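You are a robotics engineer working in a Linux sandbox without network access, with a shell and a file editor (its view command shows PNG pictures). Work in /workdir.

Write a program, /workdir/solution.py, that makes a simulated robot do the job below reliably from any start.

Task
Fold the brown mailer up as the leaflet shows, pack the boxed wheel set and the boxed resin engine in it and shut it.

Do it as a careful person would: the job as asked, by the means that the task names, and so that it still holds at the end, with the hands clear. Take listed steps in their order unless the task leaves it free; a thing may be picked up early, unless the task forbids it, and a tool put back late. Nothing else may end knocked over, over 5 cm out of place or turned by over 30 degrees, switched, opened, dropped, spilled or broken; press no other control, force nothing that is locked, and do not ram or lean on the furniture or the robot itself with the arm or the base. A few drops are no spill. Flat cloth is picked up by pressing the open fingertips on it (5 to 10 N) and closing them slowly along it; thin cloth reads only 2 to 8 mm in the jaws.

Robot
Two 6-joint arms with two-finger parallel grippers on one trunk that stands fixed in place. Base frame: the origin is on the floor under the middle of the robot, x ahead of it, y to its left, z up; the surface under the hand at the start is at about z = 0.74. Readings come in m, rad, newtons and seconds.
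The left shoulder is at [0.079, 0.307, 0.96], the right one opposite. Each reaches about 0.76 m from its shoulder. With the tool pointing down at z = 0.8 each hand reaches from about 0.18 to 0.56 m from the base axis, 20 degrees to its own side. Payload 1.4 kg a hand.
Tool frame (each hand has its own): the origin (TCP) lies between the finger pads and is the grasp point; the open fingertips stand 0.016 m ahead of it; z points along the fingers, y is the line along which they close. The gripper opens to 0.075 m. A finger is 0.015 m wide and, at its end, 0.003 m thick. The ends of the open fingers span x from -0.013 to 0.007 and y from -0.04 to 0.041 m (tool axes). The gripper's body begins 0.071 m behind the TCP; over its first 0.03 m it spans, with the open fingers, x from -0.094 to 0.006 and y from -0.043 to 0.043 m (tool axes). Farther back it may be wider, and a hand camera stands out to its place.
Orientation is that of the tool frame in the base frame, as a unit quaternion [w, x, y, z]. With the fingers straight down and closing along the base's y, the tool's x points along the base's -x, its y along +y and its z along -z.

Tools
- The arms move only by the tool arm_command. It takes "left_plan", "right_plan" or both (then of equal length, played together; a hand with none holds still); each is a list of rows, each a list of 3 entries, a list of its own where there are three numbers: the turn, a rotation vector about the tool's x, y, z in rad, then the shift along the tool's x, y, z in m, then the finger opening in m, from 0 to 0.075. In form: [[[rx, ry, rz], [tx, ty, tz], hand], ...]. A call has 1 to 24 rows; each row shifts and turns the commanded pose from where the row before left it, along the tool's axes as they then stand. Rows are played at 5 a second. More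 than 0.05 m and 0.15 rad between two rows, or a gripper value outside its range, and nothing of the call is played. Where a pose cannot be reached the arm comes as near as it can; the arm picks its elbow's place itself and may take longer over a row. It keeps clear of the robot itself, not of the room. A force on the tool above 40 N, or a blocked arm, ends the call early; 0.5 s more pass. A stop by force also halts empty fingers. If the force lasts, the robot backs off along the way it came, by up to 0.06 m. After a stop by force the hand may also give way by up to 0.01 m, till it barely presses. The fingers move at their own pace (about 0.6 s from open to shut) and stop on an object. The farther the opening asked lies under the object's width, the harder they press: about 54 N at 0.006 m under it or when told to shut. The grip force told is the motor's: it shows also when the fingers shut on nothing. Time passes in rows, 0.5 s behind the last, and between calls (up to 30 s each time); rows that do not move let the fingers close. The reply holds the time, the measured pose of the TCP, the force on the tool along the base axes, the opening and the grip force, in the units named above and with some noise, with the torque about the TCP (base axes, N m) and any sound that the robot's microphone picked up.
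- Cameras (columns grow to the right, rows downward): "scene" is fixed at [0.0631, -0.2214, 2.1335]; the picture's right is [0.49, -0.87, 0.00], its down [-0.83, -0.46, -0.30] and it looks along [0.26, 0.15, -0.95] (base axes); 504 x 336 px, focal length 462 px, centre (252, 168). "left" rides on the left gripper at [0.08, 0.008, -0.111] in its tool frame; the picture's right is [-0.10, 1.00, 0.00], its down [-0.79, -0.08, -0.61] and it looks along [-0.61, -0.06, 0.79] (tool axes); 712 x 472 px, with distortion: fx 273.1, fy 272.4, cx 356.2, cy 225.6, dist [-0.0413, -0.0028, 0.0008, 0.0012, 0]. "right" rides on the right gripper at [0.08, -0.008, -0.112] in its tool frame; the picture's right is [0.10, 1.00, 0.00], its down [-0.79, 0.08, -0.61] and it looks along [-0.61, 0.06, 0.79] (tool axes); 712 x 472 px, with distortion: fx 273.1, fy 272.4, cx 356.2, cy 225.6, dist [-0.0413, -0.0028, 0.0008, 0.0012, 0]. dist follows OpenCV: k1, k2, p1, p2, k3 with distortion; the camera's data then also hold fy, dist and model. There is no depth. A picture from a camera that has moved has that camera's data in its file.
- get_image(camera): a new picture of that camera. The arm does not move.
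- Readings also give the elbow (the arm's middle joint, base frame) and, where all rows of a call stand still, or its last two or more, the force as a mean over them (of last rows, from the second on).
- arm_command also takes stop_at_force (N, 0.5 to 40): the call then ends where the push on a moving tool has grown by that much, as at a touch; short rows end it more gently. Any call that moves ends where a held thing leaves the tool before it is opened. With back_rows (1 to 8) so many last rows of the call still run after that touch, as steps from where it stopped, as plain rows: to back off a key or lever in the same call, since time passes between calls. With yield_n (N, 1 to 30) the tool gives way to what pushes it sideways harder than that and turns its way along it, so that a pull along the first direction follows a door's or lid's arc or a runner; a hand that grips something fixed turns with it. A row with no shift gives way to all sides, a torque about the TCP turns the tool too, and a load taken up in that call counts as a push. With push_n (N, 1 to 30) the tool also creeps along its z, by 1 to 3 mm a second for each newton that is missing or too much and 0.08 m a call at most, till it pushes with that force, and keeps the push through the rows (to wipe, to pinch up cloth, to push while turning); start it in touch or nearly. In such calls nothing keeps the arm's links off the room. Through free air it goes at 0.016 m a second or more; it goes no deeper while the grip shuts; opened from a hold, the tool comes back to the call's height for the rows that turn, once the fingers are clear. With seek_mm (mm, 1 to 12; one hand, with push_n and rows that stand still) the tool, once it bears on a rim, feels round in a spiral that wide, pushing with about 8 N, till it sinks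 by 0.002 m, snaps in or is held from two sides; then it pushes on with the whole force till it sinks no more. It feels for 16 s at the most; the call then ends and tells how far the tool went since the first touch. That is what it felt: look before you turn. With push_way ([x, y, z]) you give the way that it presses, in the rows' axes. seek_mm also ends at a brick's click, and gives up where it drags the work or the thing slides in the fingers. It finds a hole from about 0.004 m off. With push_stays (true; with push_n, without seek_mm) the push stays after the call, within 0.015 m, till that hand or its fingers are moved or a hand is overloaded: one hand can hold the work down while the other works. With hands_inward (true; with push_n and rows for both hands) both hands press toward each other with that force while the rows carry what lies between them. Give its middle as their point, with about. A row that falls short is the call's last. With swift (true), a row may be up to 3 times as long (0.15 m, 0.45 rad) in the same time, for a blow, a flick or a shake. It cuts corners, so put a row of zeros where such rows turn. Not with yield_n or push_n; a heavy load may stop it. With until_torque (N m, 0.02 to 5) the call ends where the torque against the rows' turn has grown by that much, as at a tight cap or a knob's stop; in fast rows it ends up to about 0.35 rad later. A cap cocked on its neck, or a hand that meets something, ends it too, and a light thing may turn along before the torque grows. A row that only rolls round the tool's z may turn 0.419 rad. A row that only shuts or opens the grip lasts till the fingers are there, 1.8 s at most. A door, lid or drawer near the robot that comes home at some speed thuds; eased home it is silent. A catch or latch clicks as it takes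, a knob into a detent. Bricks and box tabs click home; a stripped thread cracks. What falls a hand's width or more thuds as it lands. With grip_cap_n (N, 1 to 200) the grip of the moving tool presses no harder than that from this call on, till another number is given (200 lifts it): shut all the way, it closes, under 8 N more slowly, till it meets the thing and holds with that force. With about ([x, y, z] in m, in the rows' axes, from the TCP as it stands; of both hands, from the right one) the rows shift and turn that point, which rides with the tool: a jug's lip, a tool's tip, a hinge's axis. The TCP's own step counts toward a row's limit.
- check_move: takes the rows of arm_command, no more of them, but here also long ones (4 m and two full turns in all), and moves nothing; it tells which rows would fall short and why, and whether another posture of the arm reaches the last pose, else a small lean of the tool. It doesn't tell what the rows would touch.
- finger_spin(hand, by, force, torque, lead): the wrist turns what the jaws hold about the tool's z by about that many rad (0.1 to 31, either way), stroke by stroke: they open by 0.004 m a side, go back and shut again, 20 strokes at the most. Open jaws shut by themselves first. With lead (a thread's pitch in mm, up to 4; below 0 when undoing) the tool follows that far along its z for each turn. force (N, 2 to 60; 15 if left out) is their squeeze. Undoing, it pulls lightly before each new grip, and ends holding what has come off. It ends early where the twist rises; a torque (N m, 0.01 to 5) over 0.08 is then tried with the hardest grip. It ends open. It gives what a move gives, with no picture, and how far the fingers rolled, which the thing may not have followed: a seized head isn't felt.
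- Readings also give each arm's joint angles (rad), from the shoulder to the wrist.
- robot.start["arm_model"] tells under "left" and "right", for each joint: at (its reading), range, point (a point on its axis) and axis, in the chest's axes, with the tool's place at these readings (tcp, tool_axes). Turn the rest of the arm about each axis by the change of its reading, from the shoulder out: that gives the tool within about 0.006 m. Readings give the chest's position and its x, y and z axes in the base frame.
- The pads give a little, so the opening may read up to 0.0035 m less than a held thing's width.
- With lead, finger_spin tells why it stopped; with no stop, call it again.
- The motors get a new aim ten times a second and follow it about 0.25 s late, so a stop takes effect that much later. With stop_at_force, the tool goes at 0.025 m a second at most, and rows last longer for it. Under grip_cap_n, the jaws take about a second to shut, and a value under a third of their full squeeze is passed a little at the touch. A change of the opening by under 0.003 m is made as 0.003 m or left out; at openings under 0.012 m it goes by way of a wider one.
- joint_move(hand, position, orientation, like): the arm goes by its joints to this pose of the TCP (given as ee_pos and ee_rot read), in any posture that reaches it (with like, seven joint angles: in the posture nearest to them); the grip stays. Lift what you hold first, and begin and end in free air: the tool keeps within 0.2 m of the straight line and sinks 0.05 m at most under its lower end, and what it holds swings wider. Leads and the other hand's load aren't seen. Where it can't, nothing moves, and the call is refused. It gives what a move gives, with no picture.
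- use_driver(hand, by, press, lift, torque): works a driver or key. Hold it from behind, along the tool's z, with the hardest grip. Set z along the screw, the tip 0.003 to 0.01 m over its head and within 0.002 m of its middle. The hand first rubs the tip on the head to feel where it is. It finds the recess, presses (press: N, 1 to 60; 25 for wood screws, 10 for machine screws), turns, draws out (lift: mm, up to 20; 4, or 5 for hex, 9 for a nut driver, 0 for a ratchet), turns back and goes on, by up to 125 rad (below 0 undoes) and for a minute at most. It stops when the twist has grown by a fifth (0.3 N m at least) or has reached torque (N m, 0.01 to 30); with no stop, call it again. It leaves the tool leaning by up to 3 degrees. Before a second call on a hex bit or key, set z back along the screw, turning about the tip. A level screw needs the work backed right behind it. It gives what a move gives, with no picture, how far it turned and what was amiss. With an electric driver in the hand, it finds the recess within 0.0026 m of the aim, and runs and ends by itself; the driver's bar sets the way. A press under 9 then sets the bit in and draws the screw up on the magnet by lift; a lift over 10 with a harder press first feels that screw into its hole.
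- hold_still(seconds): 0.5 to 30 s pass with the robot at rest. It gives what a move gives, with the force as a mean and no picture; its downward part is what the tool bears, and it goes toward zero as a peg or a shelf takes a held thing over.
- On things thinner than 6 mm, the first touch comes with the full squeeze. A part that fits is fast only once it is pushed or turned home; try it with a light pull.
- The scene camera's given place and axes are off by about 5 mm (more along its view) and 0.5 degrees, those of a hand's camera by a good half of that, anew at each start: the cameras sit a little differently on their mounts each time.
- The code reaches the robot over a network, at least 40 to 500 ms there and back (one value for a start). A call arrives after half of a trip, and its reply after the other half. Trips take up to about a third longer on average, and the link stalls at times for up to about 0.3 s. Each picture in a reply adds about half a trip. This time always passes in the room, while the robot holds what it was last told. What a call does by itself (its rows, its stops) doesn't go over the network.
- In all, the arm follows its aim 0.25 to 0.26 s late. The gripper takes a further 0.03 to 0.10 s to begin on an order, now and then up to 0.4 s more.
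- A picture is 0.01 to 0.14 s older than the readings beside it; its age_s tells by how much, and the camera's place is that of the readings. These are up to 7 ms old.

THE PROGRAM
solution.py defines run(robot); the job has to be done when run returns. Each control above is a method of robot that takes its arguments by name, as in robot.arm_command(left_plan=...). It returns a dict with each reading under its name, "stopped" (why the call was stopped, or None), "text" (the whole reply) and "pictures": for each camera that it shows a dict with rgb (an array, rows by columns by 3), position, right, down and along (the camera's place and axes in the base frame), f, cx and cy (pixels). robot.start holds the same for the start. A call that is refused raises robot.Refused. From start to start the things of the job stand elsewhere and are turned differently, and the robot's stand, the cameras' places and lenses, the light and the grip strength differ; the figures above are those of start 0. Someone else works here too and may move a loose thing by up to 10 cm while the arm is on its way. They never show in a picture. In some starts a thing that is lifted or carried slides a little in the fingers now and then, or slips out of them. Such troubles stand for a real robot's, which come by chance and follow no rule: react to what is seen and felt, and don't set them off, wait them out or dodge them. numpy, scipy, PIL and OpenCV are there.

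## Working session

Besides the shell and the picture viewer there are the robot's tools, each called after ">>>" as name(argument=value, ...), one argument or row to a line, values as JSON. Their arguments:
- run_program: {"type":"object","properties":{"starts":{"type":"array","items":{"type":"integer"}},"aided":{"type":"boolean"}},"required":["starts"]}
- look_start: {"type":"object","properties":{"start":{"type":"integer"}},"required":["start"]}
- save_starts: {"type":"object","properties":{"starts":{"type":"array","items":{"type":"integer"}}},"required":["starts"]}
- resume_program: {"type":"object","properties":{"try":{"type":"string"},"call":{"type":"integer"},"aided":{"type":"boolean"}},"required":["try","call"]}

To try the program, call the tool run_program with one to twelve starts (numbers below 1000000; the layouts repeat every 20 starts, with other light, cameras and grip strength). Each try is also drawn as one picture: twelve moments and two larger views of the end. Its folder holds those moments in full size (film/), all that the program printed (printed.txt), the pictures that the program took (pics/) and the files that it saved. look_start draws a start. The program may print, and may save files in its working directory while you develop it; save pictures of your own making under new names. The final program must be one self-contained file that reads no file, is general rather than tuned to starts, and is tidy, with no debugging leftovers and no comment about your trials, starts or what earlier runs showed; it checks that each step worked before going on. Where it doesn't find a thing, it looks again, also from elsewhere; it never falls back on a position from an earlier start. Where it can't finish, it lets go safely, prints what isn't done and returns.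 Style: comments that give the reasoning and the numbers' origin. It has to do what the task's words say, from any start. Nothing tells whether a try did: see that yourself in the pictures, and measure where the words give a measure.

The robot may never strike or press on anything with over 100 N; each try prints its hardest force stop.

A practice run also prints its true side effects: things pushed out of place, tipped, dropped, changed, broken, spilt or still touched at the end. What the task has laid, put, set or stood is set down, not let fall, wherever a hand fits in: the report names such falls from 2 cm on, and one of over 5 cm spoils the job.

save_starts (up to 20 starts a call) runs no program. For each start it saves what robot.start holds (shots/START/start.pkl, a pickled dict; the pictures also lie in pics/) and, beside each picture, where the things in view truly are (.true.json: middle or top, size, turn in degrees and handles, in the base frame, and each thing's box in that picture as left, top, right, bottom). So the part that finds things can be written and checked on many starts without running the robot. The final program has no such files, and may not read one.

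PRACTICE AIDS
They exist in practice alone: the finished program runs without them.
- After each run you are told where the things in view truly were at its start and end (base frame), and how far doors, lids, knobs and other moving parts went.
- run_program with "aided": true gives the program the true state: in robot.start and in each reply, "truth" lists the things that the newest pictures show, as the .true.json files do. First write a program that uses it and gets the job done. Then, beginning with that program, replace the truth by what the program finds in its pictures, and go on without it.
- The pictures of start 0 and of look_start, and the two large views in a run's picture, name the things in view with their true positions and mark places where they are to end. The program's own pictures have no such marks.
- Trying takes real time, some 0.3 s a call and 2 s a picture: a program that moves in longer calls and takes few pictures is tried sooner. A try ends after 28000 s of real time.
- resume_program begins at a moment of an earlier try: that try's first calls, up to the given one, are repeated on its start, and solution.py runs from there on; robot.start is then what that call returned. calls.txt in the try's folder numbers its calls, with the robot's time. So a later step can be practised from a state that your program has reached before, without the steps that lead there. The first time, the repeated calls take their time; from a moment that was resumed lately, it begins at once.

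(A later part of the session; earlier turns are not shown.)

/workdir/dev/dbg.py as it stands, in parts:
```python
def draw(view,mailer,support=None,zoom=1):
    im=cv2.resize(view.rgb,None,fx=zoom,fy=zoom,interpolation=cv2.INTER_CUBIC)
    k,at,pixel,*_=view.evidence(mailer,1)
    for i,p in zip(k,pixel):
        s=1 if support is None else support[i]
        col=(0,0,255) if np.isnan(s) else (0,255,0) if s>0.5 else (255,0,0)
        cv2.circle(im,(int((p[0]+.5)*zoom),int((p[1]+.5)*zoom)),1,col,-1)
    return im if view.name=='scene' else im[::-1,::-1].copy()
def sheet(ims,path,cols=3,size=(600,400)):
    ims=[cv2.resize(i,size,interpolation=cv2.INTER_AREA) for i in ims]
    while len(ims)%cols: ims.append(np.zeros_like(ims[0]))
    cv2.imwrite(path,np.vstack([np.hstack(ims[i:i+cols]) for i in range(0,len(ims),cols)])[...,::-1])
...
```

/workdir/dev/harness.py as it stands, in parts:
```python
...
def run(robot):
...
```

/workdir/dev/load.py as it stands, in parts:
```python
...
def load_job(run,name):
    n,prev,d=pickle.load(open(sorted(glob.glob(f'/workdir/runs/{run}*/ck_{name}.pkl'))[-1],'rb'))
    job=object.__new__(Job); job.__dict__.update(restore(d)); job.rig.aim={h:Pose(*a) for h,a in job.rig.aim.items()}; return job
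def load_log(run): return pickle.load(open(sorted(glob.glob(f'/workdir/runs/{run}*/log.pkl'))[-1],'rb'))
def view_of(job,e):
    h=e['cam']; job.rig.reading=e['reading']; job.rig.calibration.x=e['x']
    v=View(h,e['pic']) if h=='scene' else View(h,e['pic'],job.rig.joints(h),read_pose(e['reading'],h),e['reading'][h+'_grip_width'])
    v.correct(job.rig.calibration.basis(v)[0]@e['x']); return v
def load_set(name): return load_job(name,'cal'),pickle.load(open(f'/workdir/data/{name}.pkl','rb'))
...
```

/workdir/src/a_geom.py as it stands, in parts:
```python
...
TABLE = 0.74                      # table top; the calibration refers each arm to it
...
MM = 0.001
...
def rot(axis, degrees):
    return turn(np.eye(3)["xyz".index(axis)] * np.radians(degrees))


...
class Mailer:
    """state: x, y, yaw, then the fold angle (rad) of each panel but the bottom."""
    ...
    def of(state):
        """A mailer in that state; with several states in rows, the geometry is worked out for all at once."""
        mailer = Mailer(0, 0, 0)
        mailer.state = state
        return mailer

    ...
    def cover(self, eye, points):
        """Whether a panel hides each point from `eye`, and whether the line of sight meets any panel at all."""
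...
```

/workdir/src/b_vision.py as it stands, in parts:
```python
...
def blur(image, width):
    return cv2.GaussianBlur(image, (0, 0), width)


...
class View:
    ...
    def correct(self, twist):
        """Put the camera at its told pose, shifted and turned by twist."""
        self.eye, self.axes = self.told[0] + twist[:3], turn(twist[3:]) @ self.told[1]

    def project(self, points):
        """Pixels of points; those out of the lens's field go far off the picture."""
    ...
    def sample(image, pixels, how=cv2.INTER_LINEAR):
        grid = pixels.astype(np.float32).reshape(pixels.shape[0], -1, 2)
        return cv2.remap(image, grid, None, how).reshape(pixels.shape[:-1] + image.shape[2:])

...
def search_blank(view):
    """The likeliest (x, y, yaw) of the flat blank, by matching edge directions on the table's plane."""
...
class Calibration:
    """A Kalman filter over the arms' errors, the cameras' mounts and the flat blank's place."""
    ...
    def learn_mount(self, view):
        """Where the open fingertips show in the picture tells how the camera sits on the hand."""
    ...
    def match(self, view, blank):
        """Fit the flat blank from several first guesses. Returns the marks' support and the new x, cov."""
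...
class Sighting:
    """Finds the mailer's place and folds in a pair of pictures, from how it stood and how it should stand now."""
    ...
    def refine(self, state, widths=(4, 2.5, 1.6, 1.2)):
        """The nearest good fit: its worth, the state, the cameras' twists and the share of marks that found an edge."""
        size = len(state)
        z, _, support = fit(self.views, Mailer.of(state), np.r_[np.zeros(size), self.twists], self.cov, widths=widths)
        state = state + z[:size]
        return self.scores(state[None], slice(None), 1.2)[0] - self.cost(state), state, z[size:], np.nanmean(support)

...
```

```bash
cd /workdir && cat dev/load.py dev/ev.py dev/mkset.py dev/dbg.py dev/steps.py dev/ed.py dev/t_cal.py; ls runs | tail -8; ls runs/094*; df -h . | tail -1
```

```text
import glob,pickle,sys
exec(''.join(open(f).read() for f in sorted(glob.glob('/workdir/src/*.py'))))
STATE=''
exec(open('/workdir/dev/harness.py').read()); exec(open('/workdir/dev/dbg.py').read())
def load_job(run,name):
    n,prev,d=pickle.load(open(sorted(glob.glob(f'/workdir/runs/{run}*/ck_{name}.pkl'))[-1],'rb'))
    job=object.__new__(Job); job.__dict__.update(restore(d)); job.rig.aim={h:Pose(*a) for h,a in job.rig.aim.items()}; return job
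def load_log(run): return pickle.load(open(sorted(glob.glob(f'/workdir/runs/{run}*/log.pkl'))[-1],'rb'))
def view_of(job,e):
    h=e['cam']; job.rig.reading=e['reading']; job.rig.calibration.x=e['x']
    v=View(h,e['pic']) if h=='scene' else View(h,e['pic'],job.rig.joints(h),read_pose(e['reading'],h),e['reading'][h+'_grip_width'])
    v.correct(job.rig.calibration.basis(v)[0]@e['x']); return v
def load_set(name): return load_job(name,'cal'),pickle.load(open(f'/workdir/data/{name}.pkl','rb'))
def as_mailer(s): return Mailer(0,0,0).moved(s)
# ev.py MODE [k=v ...] [RUN ...]: tracker errors on the logged surveys
import os; os.environ['OMP_NUM_THREADS']=os.environ['OPENBLAS_NUM_THREADS']='1'
exec(open('/workdir/dev/load.py').read()); cv2.setNumThreads(1)
from multiprocessing import Pool
K=['x','y','a']+[[SHORT[k] for k,v in LONG.items() if v==n][0] for n in NAMES[1:]]; U=np.r_[1000,1000,[57.3]*17]
def firm_of(st):
    m=Mailer.of(st); f=set()
    for h in HANDS:
        if m[h+' top']>74: f|={h+' '+n for n in('outer','top','inner','front ear','back ear')}|{'front','back'}
    return f
def merge(d):
    d=d.copy()
    for h in 'lr': d[K.index(h+'i')]+=d[K.index(h+'t')]; d[K.index(h+'t')]=0
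    return d
def case(job,S,i,mode):
    s=S[i]; last,prior=s['last'].copy(),s['prior'].copy()
    if mode=='fail':
        if i+1==len(S) or 'roll' in s['step'] and 'roll' in S[i+1]['step']: return
        last,prior=s['true'].copy(),S[i+1]['prior'].copy()
    if mode=='move':
        r=np.random.default_rng(i+s['n']); a=r.uniform(0,6.3); d=np.r_[np.cos(a),np.sin(a),0]*r.uniform(0.02,0.1)+[0,0,r.uniform(-.25,.25)]; last[:3]+=d; prior[:3]+=d
    firm=firm_of(last); views=[view_of(job,e) for e in s['pics']]
    return Sighting(views,job.rig.calibration,Mailer.of(last),Mailer.of(prior),firm)
def one(a):
    name,mode=a; job,S=load_set(name); out=[]
    for i,s in enumerate(S):
        if (np.abs(s['true']-s['prior'])[:2].max()>0.04 and 'roll' in s['step']): break
        if i%int(P.get('every',1)): continue
        t=time.time(); g=case(job,S,i,mode)
        if g is None: continue
        r=g.solve(); t=time.time()-t; out.append((name,i,s['step'],merge((r[1]-s['true'])*U),r[0],r[3],t,merge(s['true']*U),merge(g.expected.state*U),g.refine(s['true'])[0]))
    return out
if __name__=='__main__' and sys.argv[0].endswith('ev.py'):
    P.update({a.split('=')[0]:float(a.split('=')[1]) for a in sys.argv[2:] if '=' in a}); pats=[a for a in sys.argv[2:] if '=' not in a] or ['']
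    names=[f[14:-4] for p in pats for f in sorted(glob.glob(f'/workdir/data/{p}*.pkl'))]
    R=sum(Pool(2).map(one,[(n,sys.argv[1]) for n in names],1),[]); pickle.dump(R,open('/tmp/ev.pkl','wb'))
    lim=np.r_[5,5,2.5,[9]*16]; bad=[r for r in R if (np.abs(r[3])>lim).any()]
    for r in bad[:int(P.get('show',40))]: print(r[0][1:3]+'_'+r[0][-2:],r[1],r[2].replace('the ','')[:18],'w%.0f/%.0f s%.2f'%(r[4],r[9],r[5]),' '.join('%s%+.0f(t%.0f e%.0f)'%(k,x,t,e) for k,x,l,t,e in zip(K,r[3],lim,r[7],r[8]) if abs(x)>l)[:110])
    D=np.array([r[3] for r in R]); print(len(bad),'bad of',len(R),'t %.2f'%np.mean([r[6] for r in R]),'support',np.percentile([r[5] for r in R],[0,2,50]).round(2).tolist())
    print(' '.join('%s%+.1f/%.1f'%(k,m,s) for k,m,s in zip(K,np.median(D,0),np.percentile(np.abs(D),90,0))))
# mkset.py RUN...: survey picture pairs with prior and true state -> data/RUN.pkl
exec(open('/workdir/dev/load.py').read())
import os; os.makedirs('/workdir/data',exist_ok=True)
for d in sorted(sum((glob.glob(f'/workdir/runs/{r}*') for r in sys.argv[1:]),[])):
    name=d.split('/')[-1]; L=pickle.load(open(d+'/log.pkl','rb'))
    if not os.path.exists(d+'/ck_cal.pkl'): continue
    job=load_job(name,'cal')
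    steps=[(int(l.split()[1]),' '.join(l.split()[2:-1])) for l in open(d+'/log.txt') if l.startswith('STEP')]
    ncal=pickle.load(open(d+'/ck_cal.pkl','rb'))[0]; out=[]; last=None
    for i,(a,b) in enumerate(zip(L,L[1:])):
        if a['n']>ncal and a.get('cam')=='left' and b.get('cam')=='right':
            t=b['true']; m=Mailer(*(np.array([t['M'][0]/1000,t['M'][1]/1000,np.radians(t['M'][3])])+job.off))
            for k,v in SHORT.items(): m[LONG[k]]=t.get(v,0)
            out.append(dict(n=a['n'],step=([w for n,w in steps if n<a['n']] or ['prepare'])[-1],prior=a['state'],true=m.state,last=a['state'] if last is None else last,lift=t['M'][2],pics=[{k:e[k] for k in('cam','pic','reading','x')} for e in(a,b)]))
            last=m.state
    pickle.dump(out,open(f'/workdir/data/{name}.pkl','wb')); print(name,len(out))
def draw(view,mailer,support=None,zoom=1):
    im=cv2.resize(view.rgb,None,fx=zoom,fy=zoom,interpolation=cv2.INTER_CUBIC)
    k,at,pixel,*_=view.evidence(mailer,1)
    for i,p in zip(k,pixel):
        s=1 if support is None else support[i]
        col=(0,0,255) if np.isnan(s) else (0,255,0) if s>0.5 else (255,0,0)
        cv2.circle(im,(int((p[0]+.5)*zoom),int((p[1]+.5)*zoom)),1,col,-1)
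    return im if view.name=='scene' else im[::-1,::-1].copy()
def sheet(ims,path,cols=3,size=(600,400)):
    ims=[cv2.resize(i,size,interpolation=cv2.INTER_AREA) for i in ims]
    while len(ims)%cols: ims.append(np.zeros_like(ims[0]))
    cv2.imwrite(path,np.vstack([np.hstack(ims[i:i+cols]) for i in range(0,len(ims),cols)])[...,::-1])
import pickle,time,sys,glob
np.set_printoptions(precision=2,suppress=True,linewidth=200)
import sys,glob,re,time
print(time.strftime('%T'))
for d in sorted(glob.glob(f'/workdir/runs/{sys.argv[1]}*')):
    print('==',d[14:]); out=[]; prev={}
    for l in open(d+'/log.txt').read().split('\n'):
        if l.startswith('STEP'): out.append(re.sub(r'\b(the|of|off|table|within|over|wall|lid(?= t=\d+ ))\b ','',l[5:])+':')
        elif not out: continue
        elif l.startswith('  M'):
            m,a=l[4:].split(')',1); a=dict(x.split('=') for x in a.split('|')[0].split())
            out[-1]+=' '+m.replace(' ','')+')'+' '.join(k+v for k,v in a.items() if abs(int(v)-int(prev.get(k,0)))>3)+('|'+l.split('|')[1] if '|' in l else ''); prev=a
        elif l.startswith('TROUBLE'): out[-1]+=' !'+l[8:90]
        elif l.startswith('[('): out[-1]+=' END '+l[-(70 if 'Failure' in l else 250):]
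        elif l.startswith('  item'): out[-1]+=l[6:].replace(', ',',')
        elif re.match(r'\d+ .*\{',l):
            t=l[l.index('{'):]; k='short' if 'reach' in t else 'lost' if 'held thing' in t else 'click' if 'click' in t else t[:70]
            if '['+k not in out[-1]: out[-1]+=' [%s %s]'%(k,l.split()[0])
    print('\n'.join(o for o in out[-int(sys.argv[2]) if len(sys.argv)>2 else 0:] if 'bring' not in o or 'END' in o or '!' in o))
class Ed:
    def __init__(e,name):
        import glob; e.p=glob.glob(f'/workdir/src/{name}*.py')[0]; e.s=open(e.p).read()
    def __enter__(e): return e
    def __exit__(e,t,*a):
        if t is None: open(e.p,'w').write(e.s)
    def rep(e,a,b,n=1):
        assert e.s.count(a)==n,(a,e.s.count(a)); e.s=e.s.replace(a,b)
    def fn(e,name,new):
        """replace the def `name` (method or function) by new text"""
        import re
        m=re.search(r'^( *)def '+name+r'\(',e.s,re.M); assert m,name
        n=re.compile(r'^ {0,%d}\S'%len(m.group(1)),re.M).search(e.s,e.s.index('\n',m.end())+1); j=n.start() if n else len(e.s)
        old=e.s[m.start():j]; tail=old[len(old.rstrip('\n')):]
        e.s=e.s[:m.start()]+(new.strip('\n')+tail if new.strip() else '')+e.s[j:]
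for f in('src/a_geom.py','src/b_vision.py','dev/dbg.py'): exec(open(f).read())
ims=[]
for run,k in(('005_start3',3),('005_start5',5),('005_start15',15)):
    st=pickle.load(open(f'shots/{k}/start.pkl','rb'))
    arms={h:Arm(st['arm_model'][h],np.array(st['chest position'])) for h in HANDS}
    L=[l for l in pickle.load(open(f'runs/{run}/log.pkl','rb')) if l['kind']=='pic']
    V=[View(l['h'],l['r']['pictures'][l['h']],*((np.array(l['last'][l['h']+'_joint angles'])[Arm.JOINTS],read_pose(l['last'],l['h'])) if l['h']!='scene' else ())) for l in L]
    print(k,[t for t in L[0]['r']['truth'] if t['name']=='brown mailer'][0])
    C=Calibration(arms)
    for v in V[:3]:
        t=time.time(); b=search_blank(v); print(v.name,b[0],np.array(b[1:3])*1000,np.degrees(b[3]),time.time()-t)
    blank=Mailer(*b[1:])
    print([C.learn_mount(v) for v in V[:2]],C.x[30:42]*1000)
    for v in [V[2]]+V[:2]+V[3:]:
        t=time.time(); s,x,cov=C.match(v,blank)
        if v.q is not None: e0=C.error(v.name,v.q,v.tool[0])[0]
        C.x,C.cov=x,cov
        print(v.name,'sup %.0f/%d'%(np.nansum(s),np.isfinite(s).sum()),(blank.state[:3]+x[48:])*[1000,1000,57.3],'%.1fs'%(time.time()-t),(e0*1000,C.error(v.name,v.q,v.tool[0])[0]*1000) if v.q is not None else '')
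        if len(ims)%4<3 or v is V[-1]: ims.append(draw(v,blank.moved(np.r_[x[48:],np.zeros(16)]),s))
    for h in HANDS: print(h,C.x[C.ARM[h]]*np.r_[[57.3]*10,[1000]*3,57.3,57.3])
sheet(ims,'v/a.png',4,(450,300))
093_start30
093_start31
094_start23
094_start30
094_start31
094_start32
094_start33
094_start37
runs/094_start23:
calls.txt
ck_106.pkl
ck_117.pkl
ck_128.pkl
ck_140.pkl
ck_152.pkl
ck_162.pkl
ck_173.pkl
ck_183.pkl
ck_193.pkl
ck_203.pkl
ck_214.pkl
ck_228.pkl
ck_242.pkl
ck_254.pkl
ck_272.pkl
ck_286.pkl
ck_300.pkl
ck_314.pkl
ck_325.pkl
ck_371.pkl
ck_411.pkl
ck_421.pkl
ck_440.pkl
ck_459.pkl
ck_476.pkl
ck_48.pkl
ck_493.pkl
ck_510.pkl
ck_518.pkl
ck_531.pkl
ck_544.pkl
ck_57.pkl
ck_66.pkl
ck_75.pkl
ck_84.pkl
ck_95.pkl
ck_cal.pkl
ck_end.pkl
film
film.png
log.pkl
log.txt
pics
printed.txt
solution.py

runs/094_start30:
calls.txt
ck_100.pkl
ck_111.pkl
ck_123.pkl
ck_135.pkl
ck_145.pkl
ck_155.pkl
ck_165.pkl
ck_175.pkl
ck_186.pkl
ck_200.pkl
ck_210.pkl
ck_56.pkl
ck_67.pkl
ck_77.pkl
ck_87.pkl
ck_cal.pkl
ck_end.pkl
film
film.png
log.pkl
log.txt
pics
printed.txt
solution.py

runs/094_start31:
calls.txt
ck_100.pkl
ck_113.pkl
ck_124.pkl
ck_136.pkl
ck_148.pkl
ck_158.pkl
ck_168.pkl
ck_178.pkl
ck_188.pkl
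ck_198.pkl
ck_208.pkl
ck_219.pkl
ck_233.pkl
ck_247.pkl
ck_259.pkl
ck_277.pkl
ck_291.pkl
ck_305.pkl
ck_319.pkl
ck_330.pkl
ck_375.pkl
ck_394.pkl
ck_409.pkl
ck_71.pkl
ck_80.pkl
ck_90.pkl
ck_cal.pkl
ck_end.pkl
film
film.png
log.pkl
log.txt
pics
printed.txt
solution.py

runs/094_start32:
calls.txt
ck_102.pkl
ck_113.pkl
ck_125.pkl
ck_137.pkl
ck_146.pkl
ck_156.pkl
ck_166.pkl
ck_176.pkl
ck_186.pkl
ck_197.pkl
ck_211.pkl
ck_225.pkl
ck_237.pkl
ck_255.pkl
ck_269.pkl
ck_283.pkl
ck_297.pkl
ck_308.pkl
ck_353.pkl
ck_393.pkl
ck_412.pkl
ck_431.pkl
ck_448.pkl
ck_465.pkl
ck_482.pkl
ck_490.pkl
ck_503.pkl
ck_516.pkl
ck_56.pkl
ck_68.pkl
ck_78.pkl
ck_88.pkl
ck_cal.pkl
ck_end.pkl
film
film.png
log.pkl
log.txt
pics
printed.txt
solution.py

runs/094_start33:
calls.txt
ck_101.pkl
ck_112.pkl
ck_124.pkl
ck_136.pkl
ck_146.pkl
ck_156.pkl
ck_166.pkl
ck_176.pkl
ck_187.pkl
ck_201.pkl
ck_215.pkl
ck_225.pkl
ck_243.pkl
ck_257.pkl
ck_271.pkl
ck_285.pkl
ck_296.pkl
ck_341.pkl
ck_358.pkl
ck_375.pkl
ck_56.pkl
ck_68.pkl
ck_78.pkl
ck_88.pkl
ck_cal.pkl
ck_end.pkl
film
film.png
log.pkl
log.txt
pics
printed.txt
solution.py

runs/094_start37:
calls.txt
ck_103.pkl
ck_113.pkl
ck_127.pkl
ck_138.pkl
ck_150.pkl
ck_162.pkl
ck_172.pkl
ck_182.pkl
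ck_192.pkl
ck_202.pkl
ck_213.pkl
ck_227.pkl
ck_241.pkl
ck_253.pkl
ck_271.pkl
ck_285.pkl
ck_297.pkl
ck_311.pkl
ck_325.pkl
ck_336.pkl
ck_381.pkl
ck_398.pkl
ck_408.pkl
ck_423.pkl
ck_56.pkl
ck_68.pkl
ck_80.pkl
ck_92.pkl
ck_cal.pkl
ck_end.pkl
film
film.png
log.pkl
log.txt
pics
printed.txt
solution.py
/dev/vda        252G  7.1G   75G   9% /
```

```bash
cd /workdir && (time python3 dev/ev.py ok 092 093 show=30) 2>&1 | tail -40
```

```text
92_21 13 stand front wall u w39/313 s0.37 x-64(t417 e380) y-9(t-3 e3) a-13(t13 e-0) F+41(t44 e82) B+18(t40 e41)
92_21 27 roll left side ove w182/167 s0.70 lw-13(t32 e19)
92_21 28 roll left side ove w368/384 s0.77 lfe-9(t90 e90) lbe+19(t90 e90)
92_22 13 stand front wall u w-150/258 s0.32 x-68(t410 e369) y-5(t-2 e0) a-14(t11 e-3) F+51(t33 e82) B+14(t39 e39)
92_22 17 stand front wall u w-170/251 s0.36 x-45(t430 e392) y-13(t-4 e0) a-5(t16 e3) F+41(t41 e82) rfe+17(t1 e1)
92_26 32 roll left side ove w300/247 s0.78 lw+19(t6 e25)
92_26 33 roll left side ove w402/416 s0.79 lw-12(t18 e6)
92_29 14 stand front wall u w-139/196 s0.38 x-46(t411 e375) y-6(t-5 e4) a-6(t10 e-2) F+39(t42 e82) B+49(t38 e39) L+43(t-1 e-1) T-12(t-1 e-1) lw-9(t-1 e-1)
92_34 25 roll left side ove w360/351 s0.75 lfe+15(t90 e98)
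92_34 26 roll left side ove w284/281 s0.77 lw+12(t14 e26)
92_34 27 roll left side ove w265/364 s0.74 lfe+15(t79 e90) lbe+13(t77 e90) lo+40(t50 e90) li+97(t115 e180)
92_34 30 roll left side ove w298/267 s0.76 lw-52(t75 e23)
92_35 27 roll left side ove w349/340 s0.78 lfe+12(t90 e103)
92_35 28 roll left side ove w277/288 s0.76 lfe-18(t90 e90) lw+14(t9 e23)
93_23 9 raise back wall w375/377 s0.74 rw-11(t0 e0)
93_23 18 stand front wall u w271/275 s0.79 x-6(t369 e368) rbe-9(t0 e0)
93_23 30 roll left side ove w374/368 s0.76 lfe-12(t90 e90)
93_25 26 roll left side ove w302/314 s0.75 lw-15(t-11 e-11)
93_25 31 roll right side ov w368/472 s0.72 ro+40(t60 e90) ri+69(t116 e180)
93_25 33 roll right side ov w268/271 s0.74 rfe-21(t113 e88) ri+50(t120 e180)
93_25 34 roll right side ov w399/461 s0.76 rfe+16(t88 e113)
93_27 21 bend right side in w369/338 s0.77 rbe-10(t82 e78)
93_27 22 roll left side ove w298/296 s0.76 x-5(t399 e398)
93_27 23 roll left side ove w360/348 s0.74 x-5(t400 e399)
93_27 37 fold right wing in w580/575 s0.78 rw+9(t94 e91)
93_27 39 shut lid w-29/590 s0.41 x-55(t445 e390) L-18(t43 e90) T+44(t76 e90) lw+30(t92 e93)
93_28 25 roll left side ove w324/267 s0.76 li-32(t179 e180)
93_31 6 raise back wall w356/359 s0.75 rw-11(t0 e0)
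93_31 18 fold right back ea w375/369 s0.78 rw-49(t56 e7)
93_31 23 roll left side ove w321/313 s0.75 lw-11(t-18 e-18)
30 bad of 350 t 0.78 support [0.32, 0.69, 0.76]
x-1.7/3.2 y-0.2/1.5 a-0.2/0.8 F+0.0/1.5 B+0.0/1.0 L-0.0/1.0 T+0.7/2.0 lfe+0.7/3.0 lbe+0.2/2.0 lo+0.2/1.4 lt+0.0/0.0 li+0.6/2.6 lw+0.9/2.4 rfe+0.2/3.0 rbe+0.6/2.1 ro+0.3/1.0 rt+0.0/0.0 ri+0.2/1.4 rw+0.2/2.1

real	2m44.399s
user	4m56.414s
sys	0m3.230s
```

```bash
cd /workdir && python3 dev/ev.py fail 094 show=30 2>&1 | tail -40; python3 dev/steps.py 094_start23
```

```text
94_23 41 shut lid w208/199 s0.79 L+23(t67 e90) T-33(t119 e90)
94_32 33 crease tuck flap w577/584 s0.79 T+12(t56 e83)
94_32 37 shut lid w236/233 s0.79 T-12(t104 e90)
94_33 19 raise left side w360/373 s0.78 lw-14(t-11 e-11)
4 bad of 153 t 0.77 support [0.69, 0.71, 0.77]
x-2.0/3.4 y-0.2/1.4 a-0.1/0.7 F+0.0/1.9 B+0.1/0.9 L+0.0/1.0 T+0.6/1.8 lfe+0.9/1.7 lbe+0.0/2.3 lo+0.1/0.9 lt+0.0/0.0 li+0.5/2.5 lw+1.0/2.9 rfe+0.7/2.3 rbe+0.6/2.5 ro+0.3/1.0 rt+0.0/0.0 ri+0.2/1.0 rw+0.3/2.8
05:46:29
== 094_start23
84 raise an ear back t=142: [lost 89] (358,1,1,-4,0)lbe19
95 raise an ear back t=167: [lost 100] (358,1,1,-4,0)lbe26
106 raise an ear back t=192: (359,2,1,-5,0)lbe54
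117 raise back t=217: (353,4,1,-5,0)B23
128 raise back t=243: (346,7,0,-5,0)B45 lbe44
152 lift left side t=289: (375,3,1,-3,0)li23
162 lift right side t=312: [lost 168] (375,3,1,-3,0)ri23
173 tip front up t=336: (374,3,0,-3,0)
183 tip front up t=359: (373,3,0,-3,0)F11
193 tip front up t=382: (373,3,0,-3,0)F27
203 stand front up t=405: (373,3,1,-3,0)F82 lfe-10 rfe-10
214 fold left front ear t=436: (373,3,1,-3,0)lfe66
228 fold right front ear t=477: (373,3,1,-3,0)rfe65
254 stand back up t=531: (393,1,1,2,0)B77 lbe65 lw-12
272 fold right back ear t=582: (393,1,1,3,0)rbe66
286 raise right side t=617: (393,1,0,3,0)F71 B67 rfe70 ro48
300 raise left side t=654: (393,2,0,3,0)lfe70 lo48
314 bend right side in t=692: (393,2,0,3,0)F66 B58 lfe65 lo44 rfe79 rbe75 ro58 ri28
325 roll left side ears t=722: (394,1,0,3,0)lfe97 lbe96 lo93 lt11 li53 (395,-2,0,3,0)F89 lfe90 lbe91 rfe86 ro54 [lost 348] (396,-5,2,3,1)B91 lt56 li123 rbe87 ro40 [click 364] (400,-3,0,5,0)lt86 li93 ro44
371 roll right side ears t=824: (393,1,3,5,2)L-4 rfe90 rbe90 ro90 rt57 ri123 [click 393] (395,-1,0,5,0)rt94 ri86 (395,-1,0,5,0)lt90 li89
421 pack t=947: wheel (453,344,0,-167,0) (397,0,0,0,0) wheel (402,35,3,-179,0)
440 pack t=981: resin (573,-329,0,27,0) (397,0,0,0,0) resin (401,-34,3,1,0)
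459 crease left wing lid t=1016: (395,0,0,1,0)lw62
476 crease right wing lid t=1060: (393,1,0,2,0)rw63
493 crease tuck flap t=1104: (392,2,0,3,0)T54
510 fold tuck flap in t=1146: (392,2,0,3,0)T86
518 fold right wing in t=1168: (389,2,0,4,0)rw94
531 fold left wing in t=1199: (388,2,0,4,0)lw95
544 shut lid t=1234: (387,2,0,4,0)L67 T119 (374,1,0,4,0)L91 T89
```

```bash
cd /workdir && cat > dev/jumps.py <<'E'
import pickle,glob,sys,numpy as np
for d in sorted(sum((glob.glob(f'/workdir/runs/{r}*') for r in sys.argv[1:]),[])):
    try: L=pickle.load(open(d+'/log.pkl','rb'))
    except Exception: continue
    out=[]; last=None
    for a,b in zip(L,L[1:]):
        if 'poses' in a: last=a['poses']
        for k in('M','wheel','resin'):
            if k in a['true'] and k in b['true']:
                p,q=np.array(a['true'][k]),np.array(b['true'][k])
                if np.hypot(*(p-q)[:2])>15:
                    P=[x[h][0]*1000 for x in(last,b.get('poses')) if x for h in x]
                    near=any(np.hypot(*(x[:2]-c[:2]))<(260 if k=='M' else 60) and x[2]<(900 if k=='M' else 850) for x in P for c in(p,q))
                    if not near: out.append((b['n'],k,p[[0,1,3]].tolist(),q[[0,1,3]].tolist()))
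    if out: print(d[14:],out)
E
python3 dev/jumps.py 08 09 | cut -c1-260; head -40 runs/094_start23/log.txt | cut -c1-170
```

```text
080_start16 [(367, 'resin', [418, -44, 5], [390, -50, 11])]
081_start16 [(347, 'M', [401, -10, 0], [372, -12, 0]), (347, 'resin', [407, -43, 3], [379, -45, 3]), (361, 'resin', [363, -47, 7], [384, -42, 3])]
093_start27 [(523, 'wheel', [396, 34, 1], [414, 34, 0]), (523, 'resin', [390, -31, 180], [411, -29, -178])]
093_start28 [(397, 'wheel', [455, 346, 116], [457, 362, 117])]
094_start31 [(36, 'wheel', [540, 258, -143], [573, 254, -145])]
1  M=(384,-44,0,-28,0) wheel=(580,222,0,-167,0) resin=(573,-329,0,27,0) 
2 pic left  
3 pic right  
4   
5 pic scene  
right 540 733 [384.  -38.4 -27.6]
scene 504 827 [382.5 -39.7 -27.4]
left 346 443 [379.1 -41.4 -27.5]
6  L 2,140,91|77,139,91 F0.1,0.0,-0.3 g75/0  
7 pic left  
left 523 739 [379.3 -41.9 -27.5]
8  L 30,39,150 F0.2,-0.2,-0.1  
9 pic left  
left 408 595 [379.2 -41.9 -27.4]
10  L 30,1,88 F-0.3,0.3,0.5  
11 pic left  
left 380 558 [378.9 -41.8 -27.5]
12  L 57,3,61 F-0.3,-0.0,2.4  
13 pic left  
left 297 510 [380.5 -43.  -27.2]
14  L 1,-2,83 F0.3,-0.0,-1.0  
15 pic left  
left 259 411 [380.5 -42.8 -27.3]
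16  L 21,100,63 F0.1,-0.1,-0.9  
17 pic left  
left 381 612 [380.4 -42.6 -27.3]
18  L -285,374,184 F0.1,0.1,-0.4  
19  R 40,142,91 F0.3,-1.3,-1.9  
20 pic right  
right 572 807 [380.  -42.8 -27.4]
21  R 30,40,150 F-0.1,0.1,-0.1  
22 pic right  
right 428 639 [379.4 -43.  -27.3]
23  R 30,1,89 F0.1,0.2,0.3  
24 pic right  
right 358 549 [379.3 -43.4 -27.3]
25  R 60,-0,70 F0.0,-0.2,-0.1  
26 pic right  
right 334 555 [379.2 -43.2 -27.3]
27  R 0,1,80 F0.1,-0.0,0.1  
```

```bash
cd /workdir && grep -n -E "^(3[0-9]|4[0-9]) |item" runs/094_start31/log.txt | head -28 | cut -c1-150; cat runs/094_start31/printed.txt | head; grep -E "^39[4-8] " runs/093_start28/log.txt | cut -c1-200
```

```text
44:30 pic right  
46:31  R 67,467,184 F0.3,-0.1,-0.6  
49:32 pic scene  
50:33  L 114,239,112 F0.3,0.1,-1.1  
51:34 pic left  
52:  item wheel (482, 265, 0, -141, 0)
53:35  L 127,225,28|124,244,29 F0.2,-0.1,-0.1 g20/0 wheel=(540,258,1,-143,0) 
54:36  L 115,224,2|112,243,2 F-0.2,0.0,0.5 g20/0 wheel=(573,254,0,-145,0) 
55:37  L 99,316,4|96,336,5 F0.3,0.2,-0.6 g20/0  
56:38  L 103,308,4|99,328,4 F0.1,0.0,-0.0 g20/0  
57:39  L 103,308,4|99,327,3 F-0.0,0.0,0.0 g20/0  
58:40  L 100,306,2|96,326,2 F-0.0,0.1,0.3 g20/0  
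59:41  L 53,295,-0|50,315,-1 F-0.3,0.2,0.3 g20/0  
60:42  L 67,300,3|63,320,3 F-0.2,0.2,0.6 g20/0  
61:43  L 67,300,3|63,320,3 F-0.1,0.3,0.5 g20/0  
62:44  L 70,301,4|66,321,4 F-0.1,0.2,0.2 g20/0  
63:45  L 72,301,84|69,321,84 F-0.0,0.2,0.2 g20/0  
64:46 pic scene  
65:47  L 206,244,111 F0.5,0.2,-0.5  
66:48 pic left  
67:  item wheel (573, 254, 0, -145, 0)
68:49  L 221,231,29|218,250,29 F-0.2,-0.1,0.1 g20/0  
76:  item wheel (456, 349, 0, -145, 0)
80:  item resin (568, -283, 0, 60, 0)
90:  item resin (449, -340, 0, 59, 0)
EXC
394  R -91,243,-0 F-0.3,0.5,-0.5  
395  R -88,243,60 F-0.1,-0.1,-0.2 rbe=84 
396  L 8,-169,37|9,-155,21 F-1.1,0.9,-0.1 g21/54 M=(425,92,2,-6,1) rfe=75 rbe=75 ro=8 F=91 L=0 li=100 
397  L -3,-9,109|-3,-2,101 F-28.0,50.5,38.5 g10/0 M=(416,215,0,-10,0) wheel=(457,362,0,117,0) rfe=74 rbe=76 F=90 ro=10 B=90 {'stopped': 'stopped in row 8 (left hand): the held thing left the tool; the
398  L -4,22,158|-4,29,150 F0.0,0.2,0.2 g10/0 R -88,243,62 F-0.1,-0.2,-1.3  
```

```bash
cd /workdir && cat > /tmp/a.py <<'E'
exec(open('/workdir/dev/load.py').read())
ims=[]
for run in('094_start23','094_start32'):
    L=load_log(run); job=load_job(run,'cal')
    steps=[(int(l.split()[1]),' '.join(l.split()[2:-1])) for l in open(f'runs/{run}/log.txt') if l.startswith('STEP')]
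    a=[n for n,w in steps if w=='pack'][0]; b=[n for n,w in steps if w.startswith('crease')][0]
    P_=[e for e in L if 'pic' in e and a<e['n']<=b]
    print([(e['n'],e['cam']) for e in P_])
    for e in (P_[:6] if run[-1]=='3' else P_[6:12]): ims.append(np.asarray(e['pic']['rgb']))
sheet(ims,'v/a.png',3,(534,354))
E
python3 /tmp/a.py
```

```text
[(422, 'scene'), (424, 'left'), (426, 'left'), (430, 'left'), (436, 'left'), (437, 'right'), (438, 'scene'), (440, 'left'), (441, 'scene'), (443, 'right'), (445, 'right'), (449, 'right'), (455, 'left'), (456, 'right'), (457, 'scene'), (459, 'right')]
[(394, 'scene'), (396, 'left'), (398, 'left'), (402, 'left'), (408, 'left'), (409, 'right'), (410, 'scene'), (412, 'left'), (413, 'scene'), (415, 'right'), (417, 'right'), (421, 'right'), (427, 'left'), (428, 'right'), (429, 'scene'), (431, 'right')]
```

View /workdir/v/a.png

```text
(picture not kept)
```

```bash
cd /workdir && cat > dev/recal.py <<'E'
# replays the calibration on logged pictures
exec(open('/workdir/dev/ev.py').read())
def recal(name,extra):
    job,S=load_set(name); L=[e for e in load_log(name) if 'pic' in e and e['n']<31]
    old=job.rig.calibration; oldx=old.x.copy(); V=[view_of(job,e) for e in L+(S[0]['pics'] if extra else [])]
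    for v in V: v.correct(np.zeros(6))
    cal=Calibration(job.rig.arms); mounted={v.name:cal.learn_mount(v) for v in V[:2]}; m0=dict(mounted)
    found=sorted(((search_blank(v),v) for v in V[:3]),key=lambda f:-f[0][0]); blank=Mailer(*found[0][0][1:]); sup=[]
    for v in [f[1] for f in found]+V[3:]:
        if v in V[3:15]: mounted[v.name]=mounted[v.name] or cal.learn_mount(v)
        s,cal.x,cal.cov=cal.match(v,blank); sup.append(np.nanmean(s))
    place=blank.state[:3]+cal.x[cal.PLACE]; d=place-job.mailer.state[:3]; E=[]
    for i in range(1,min(len(S),24),3):
        s=S[i]; views=[view_of(job,e) for e in s['pics']]; t=s['true'].copy(); t[:3]+=d
        E.append((Sighting(views,cal,Mailer.of(t),Mailer.of(t),set()).refine(t)[1]-t)[:3]*U[:3])
    return name[1:3]+name[-2:]+' '+''.join('ny'[int(x)] for x in[*m0.values(),*mounted.values()])+' '+' '.join('%s%.0f/%.0f'%(v.name[0],f[0],np.hypot(*(np.array(f[1:3])-place[:2]))*1000) for f,v in found)+' sup %s %.2f'%(np.round(sup[:3],2).tolist(),min(sup[3:]))+' d%s err%s'%(d*U[:3],np.median(E,0))
for l in Pool(2).starmap(recal,[(f[14:-4],int(sys.argv[1])) for f in sorted(glob.glob('/workdir/data/*.pkl'))],1): print(l)
E
time python3 dev/recal.py 1
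```

```text
9221 nyyy s225/9 l138/6 r104/7 sup [0.78, 0.7, 0.8] 0.57 d[-0.47  0.65  0.01] err[-2.14 -0.7   0.01]
9222 yyyy s250/6 r175/14 l172/8 sup [0.82, 0.75, 0.8] 0.63 d[-0.77  0.37 -0.05] err[-0.79 -0.76 -0.03]
9226 yyyy s268/10 l154/14 r84/47 sup [0.79, 0.76, 0.77] 0.14 d[-0.5  -0.31  0.01] err[-0.51 -0.1  -0.21]
9229 yyyy s223/8 l140/19 r106/6 sup [0.76, 0.78, 0.73] 0.58 d[-1.18 -0.81  0.03] err[-0.05  0.66  0.18]
9234 yyyy s229/8 r169/8 l168/16 sup [0.8, 0.74, 0.77] 0.61 d[-1.36 -0.22 -0.07] err[-0.69  0.57  0.2 ]
9235 yyyy l184/13 s125/8 r55/26 sup [0.76, 0.68, 0.81] 0.18 d[-0.    0.35 -0.02] err[-1.64 -0.67 -0.71]
9323 nyyy r131/8 s110/15 l71/17 sup [0.76, 0.61, 0.81] 0.64 d[-0.47 -0.59 -0.17] err[-1.89  0.59 -0.38]
9325 yyyy s285/18 r197/12 l77/27 sup [0.78, 0.73, 0.71] 0.20 d[-1.81 -0.75 -0.01] err[-1.38  0.15 -0.2 ]
9327 yyyy r137/11 s121/20 l117/20 sup [0.78, 0.66, 0.74] 0.62 d[-0.74 -0.01 -0.01] err[-1.46 -0.1   0.12]
9328 yyyy r175/5 s158/4 l146/7 sup [0.76, 0.79, 0.68] 0.60 d[-0.7   0.02  0.02] err[-0.99 -0.15 -0.62]
9330 yyyy s205/17 r163/14 l140/4 sup [0.79, 0.77, 0.75] 0.60 d[-0.18  0.12 -0.03] err[-0.25 -0.97  0.13]
9331 yyyy s265/6 l173/7 r101/15 sup [0.77, 0.76, 0.77] 0.64 d[-0.78  0.38 -0.03] err[-1.67 -0.86 -0.44]
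9423 nyyy r132/8 s110/15 l71/17 sup [0.76, 0.61, 0.81] 0.64 d[-0.56 -0.62 -0.18] err[-1.67  0.93 -0.33]
9430 yyyy s207/16 r165/14 l137/4 sup [0.79, 0.77, 0.75] 0.60 d[-0.17  0.17 -0.02] err[-0.53 -0.35  0.26]
9431 yyyy s266/6 l173/7 r101/15 sup [0.76, 0.76, 0.77] 0.64 d[-0.7   0.4  -0.03] err[-1.04 -0.82 -0.17]
9432 yyyy s264/2 l156/18 r91/16 sup [0.79, 0.75, 0.77] 0.62 d[-1.2  -0.15 -0.02] err[-1.39 -0.12 -0.14]
9433 yyyy s256/6 l177/14 r134/12 sup [0.79, 0.74, 0.78] 0.60 d[-0.78 -0.05  0.05] err[-1.33 -0.88 -0.2 ]
9437 yyyy s267/7 l163/6 r125/11 sup [0.77, 0.76, 0.78] 0.60 d[-0.8  -0.77  0.01] err[-1.39 -0.57  0.25]
real	1m39.655s
user	2m58.603s
sys	0m5.329s
```

```bash
cd /workdir && cat > /tmp/a.py <<'E'
exec(open('/workdir/dev/load.py').read())
for name in('092_start26','092_start35','093_start25'):
    job,S=load_set(name); L=[e for e in load_log(name) if 'pic' in e and e['n']<31]
    V=[view_of(job,e) for e in L+S[0]['pics']]
    for v in V: v.correct(np.zeros(6))
    cal=Calibration(job.rig.arms); [cal.learn_mount(v) for v in V[:2]]
    found=sorted(((search_blank(v),v) for v in V[:3]),key=lambda f:-f[0][0]); blank=Mailer(*found[0][0][1:]); sup=[]
    for v in [f[1] for f in found]+V[3:]:
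        s,cal.x,cal.cov=cal.match(v,blank); sup.append(round(float(np.nanmean(s)),2))
    print(name,sup,L[0]['true']['M'],S[0]['n'],S[0]['step'],S[0]['true'][:3]*[1000,1000,57.3])
E
python3 /tmp/a.py
```

```text
092_start26 [0.79, 0.76, 0.77, 0.76, 0.73, 0.74, 0.67, 0.62, 0.67, 0.77, 0.72, 0.74, 0.14, 0.18, 0.68, 0.78, 0.78] (309, 83, 0, 18, 0) 47 prepare [314.16  87.19  18.33]
092_start35 [0.76, 0.68, 0.81, 0.77, 0.73, 0.75, 0.65, 0.65, 0.68, 0.77, 0.74, 0.75, 0.18, 0.25, 0.67, 0.77, 0.78] (307, 154, 0, -20, 0) 47 prepare [303.53 155.33 -19.53]
093_start25 [0.78, 0.73, 0.71, 0.76, 0.2, 0.72, 0.66, 0.65, 0.69, 0.76, 0.71, 0.73, 0.67, 0.65, 0.69, 0.75, 0.75] (344, -164, 0, -1, 0) 47 prepare [ 340.08 -163.83   -0.81]
```

```bash
cd /workdir && cat > dev/mkitems.py <<'E'
# all logged pictures that are not surveys, with the items' true places -> data/items.pk
exec(open('/workdir/dev/load.py').read())
out=[]
for f in sorted(glob.glob('/workdir/data/*.pkl')):
    name=f[14:-4]; L=load_log(name); job=load_job(name,'cal'); ns={s['n']+i for s in pickle.load(open(f,'rb')) if s['step']!='pack' and s['step']!='prepare' for i in(0,1)}
    out+=[dict(name=name,**{k:e[k] for k in('n','cam','pic','reading','true')},x=job.rig.calibration.x,state=e.get('state',job.mailer.state)) for e in L if 'pic' in e and e['n'] not in ns and not 5<e['n']<31]
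pickle.dump(out,open('/workdir/data/items.pk','wb')); print(len(out))
C={}
jobs={}
for e in out:
    job=jobs.setdefault(e['name'],load_job(e['name'],'cal')); v=view_of(job,e)
    r,g,b=np.log(blur(v.rgb.astype(np.float32),0.7)+3).transpose(2,0,1); ab=np.dstack([r-g,g-b,np.exp(g)])
    wood=np.median(ab[v.warm&(g>np.percentile(g[v.warm],50))],0); C.setdefault(('wood',e['cam']=='scene'),[]).append(wood)
    for k in('wheel','resin'):
        x,y,z,yaw,_=e['true'][k]
        if z>5: continue
        for part,ys in(('p',(-19,-17,-15)),('m',(13,16,19))):
            pts=np.array([[a,b_,18+z] for a in range(-32,33,4) for b_ in ys])*MM@rot('z',yaw).T+[x*MM+job.off[0],y*MM+job.off[1],TABLE]
            px=v.project(pts)
            if (px>5).all() and (px<np.array(v.rgb.shape[1::-1])-5).all() and np.linalg.norm(pts[0]-v.eye)<0.3 and not Mailer.of(e['state']).cover(v.eye,pts)[0].any() and px[:,1].max()<190:
                C.setdefault((k,part,z>1),[]).append(np.median(v.sample(ab,px[:,None])[:,0],0)-wood*[1,1,0])
for k,v in sorted(C.items(),key=str): print(k,len(v),*(np.percentile(np.array(v)[:,i],[0,10,50,90,100]) for i in range(2)),np.percentile(np.array(v)[:,2],[0,50]).round())
E
python3 dev/mkitems.py
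```

```text
272
('resin', 'm', False) 33 [-0.58 -0.39 -0.26 -0.18  0.  ] [-0.36 -0.31 -0.29 -0.25 -0.02] [ 82. 113.]
('resin', 'm', True) 1 [-0.43 -0.43 -0.43 -0.43 -0.43] [-0.41 -0.41 -0.41 -0.41 -0.41] [45. 45.]
('resin', 'p', False) 35 [-0.68 -0.66 -0.64 -0.59 -0.  ] [-0.03 -0.02 -0.    0.02  0.03] [109. 137.]
('resin', 'p', True) 1 [-0.78 -0.78 -0.78 -0.78 -0.78] [0.03 0.03 0.03 0.03 0.03] [67. 67.]
('wheel', 'm', False) 38 [-0.35 -0.3  -0.22 -0.18 -0.09] [-0.37 -0.35 -0.31 -0.19  0.2 ] [ 90. 126.]
('wheel', 'm', True) 7 [-0.32 -0.28 -0.21 -0.18 -0.15] [-0.31 -0.3  -0.28 -0.26 -0.24] [41. 62.]
('wheel', 'p', False) 38 [-0.05 -0.02  0.04  0.05  0.06] [0.54 0.63 0.82 0.9  0.97] [150. 188.]
('wheel', 'p', True) 7 [0.06 0.07 0.08 0.12 0.12] [0.93 0.94 1.12 1.39 1.59] [ 63. 111.]
('wood', False) 175 [0.06 0.13 0.16 0.18 0.19] [0.23 0.26 0.3  0.34 0.37] [138. 174.]
('wood', True) 97 [0.11 0.12 0.15 0.2  0.2 ] [0.24 0.25 0.31 0.36 0.36] [136. 168.]
```

```bash
cd /workdir && grep -E "^(2[3-9]) |^right" runs/092_start26/log.txt | tail -12 | cut -c1-200; grep -E "^(7|8|9) |^left" runs/093_start25/log.txt | head -8| cut -c1-200; cat > /tmp/b.py <<'E'
exec(open('/workdir/dev/load.py').read())
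ims=[]
for name,ks in(('092_start26',(12,13)),('093_start25',(4,))):
    job,S=load_set(name); L=[e for e in load_log(name) if 'pic' in e and e['n']<31]; x=job.rig.calibration.x.copy()
    for k in ks:
        L[k]['x']=x; ims.append(draw(view_of(job,L[k]),job.mailer))
sheet(ims,'v/a.png',3,(534,354))
E
python3 /tmp/b.py
```

```text
right 438 646 [313.7  87.6  18.4]
23  R 29,-1,90 F-0.1,0.4,0.1  
24 pic right  
right 391 582 [313.9  87.2  18.3]
25  R 56,2,62 F-0.5,0.2,2.3  
26 pic right  
right 64 515 [313.8  87.   18.3]
27  R -5,5,77 F-0.1,-0.3,-0.1  
28 pic right  
right 72 444 [314.2  87.2  18.3]
29  R 22,97,64 F0.2,0.4,-1.6  
right 417 666 [314.2  87.2  18.3]
left 309 455 [ 339.9 -164.5   -0.8]
7 pic left  
left 560 814 [ 340.9 -163.4   -1. ]
8  L 32,37,152 F-1.3,1.8,0.1  
9 pic left  
left 83 645 [ 341.4 -163.5   -0.7]
left 376 569 [ 340.5 -162.7   -0.9]
left 358 603 [ 340.8 -163.5   -0.9]
```

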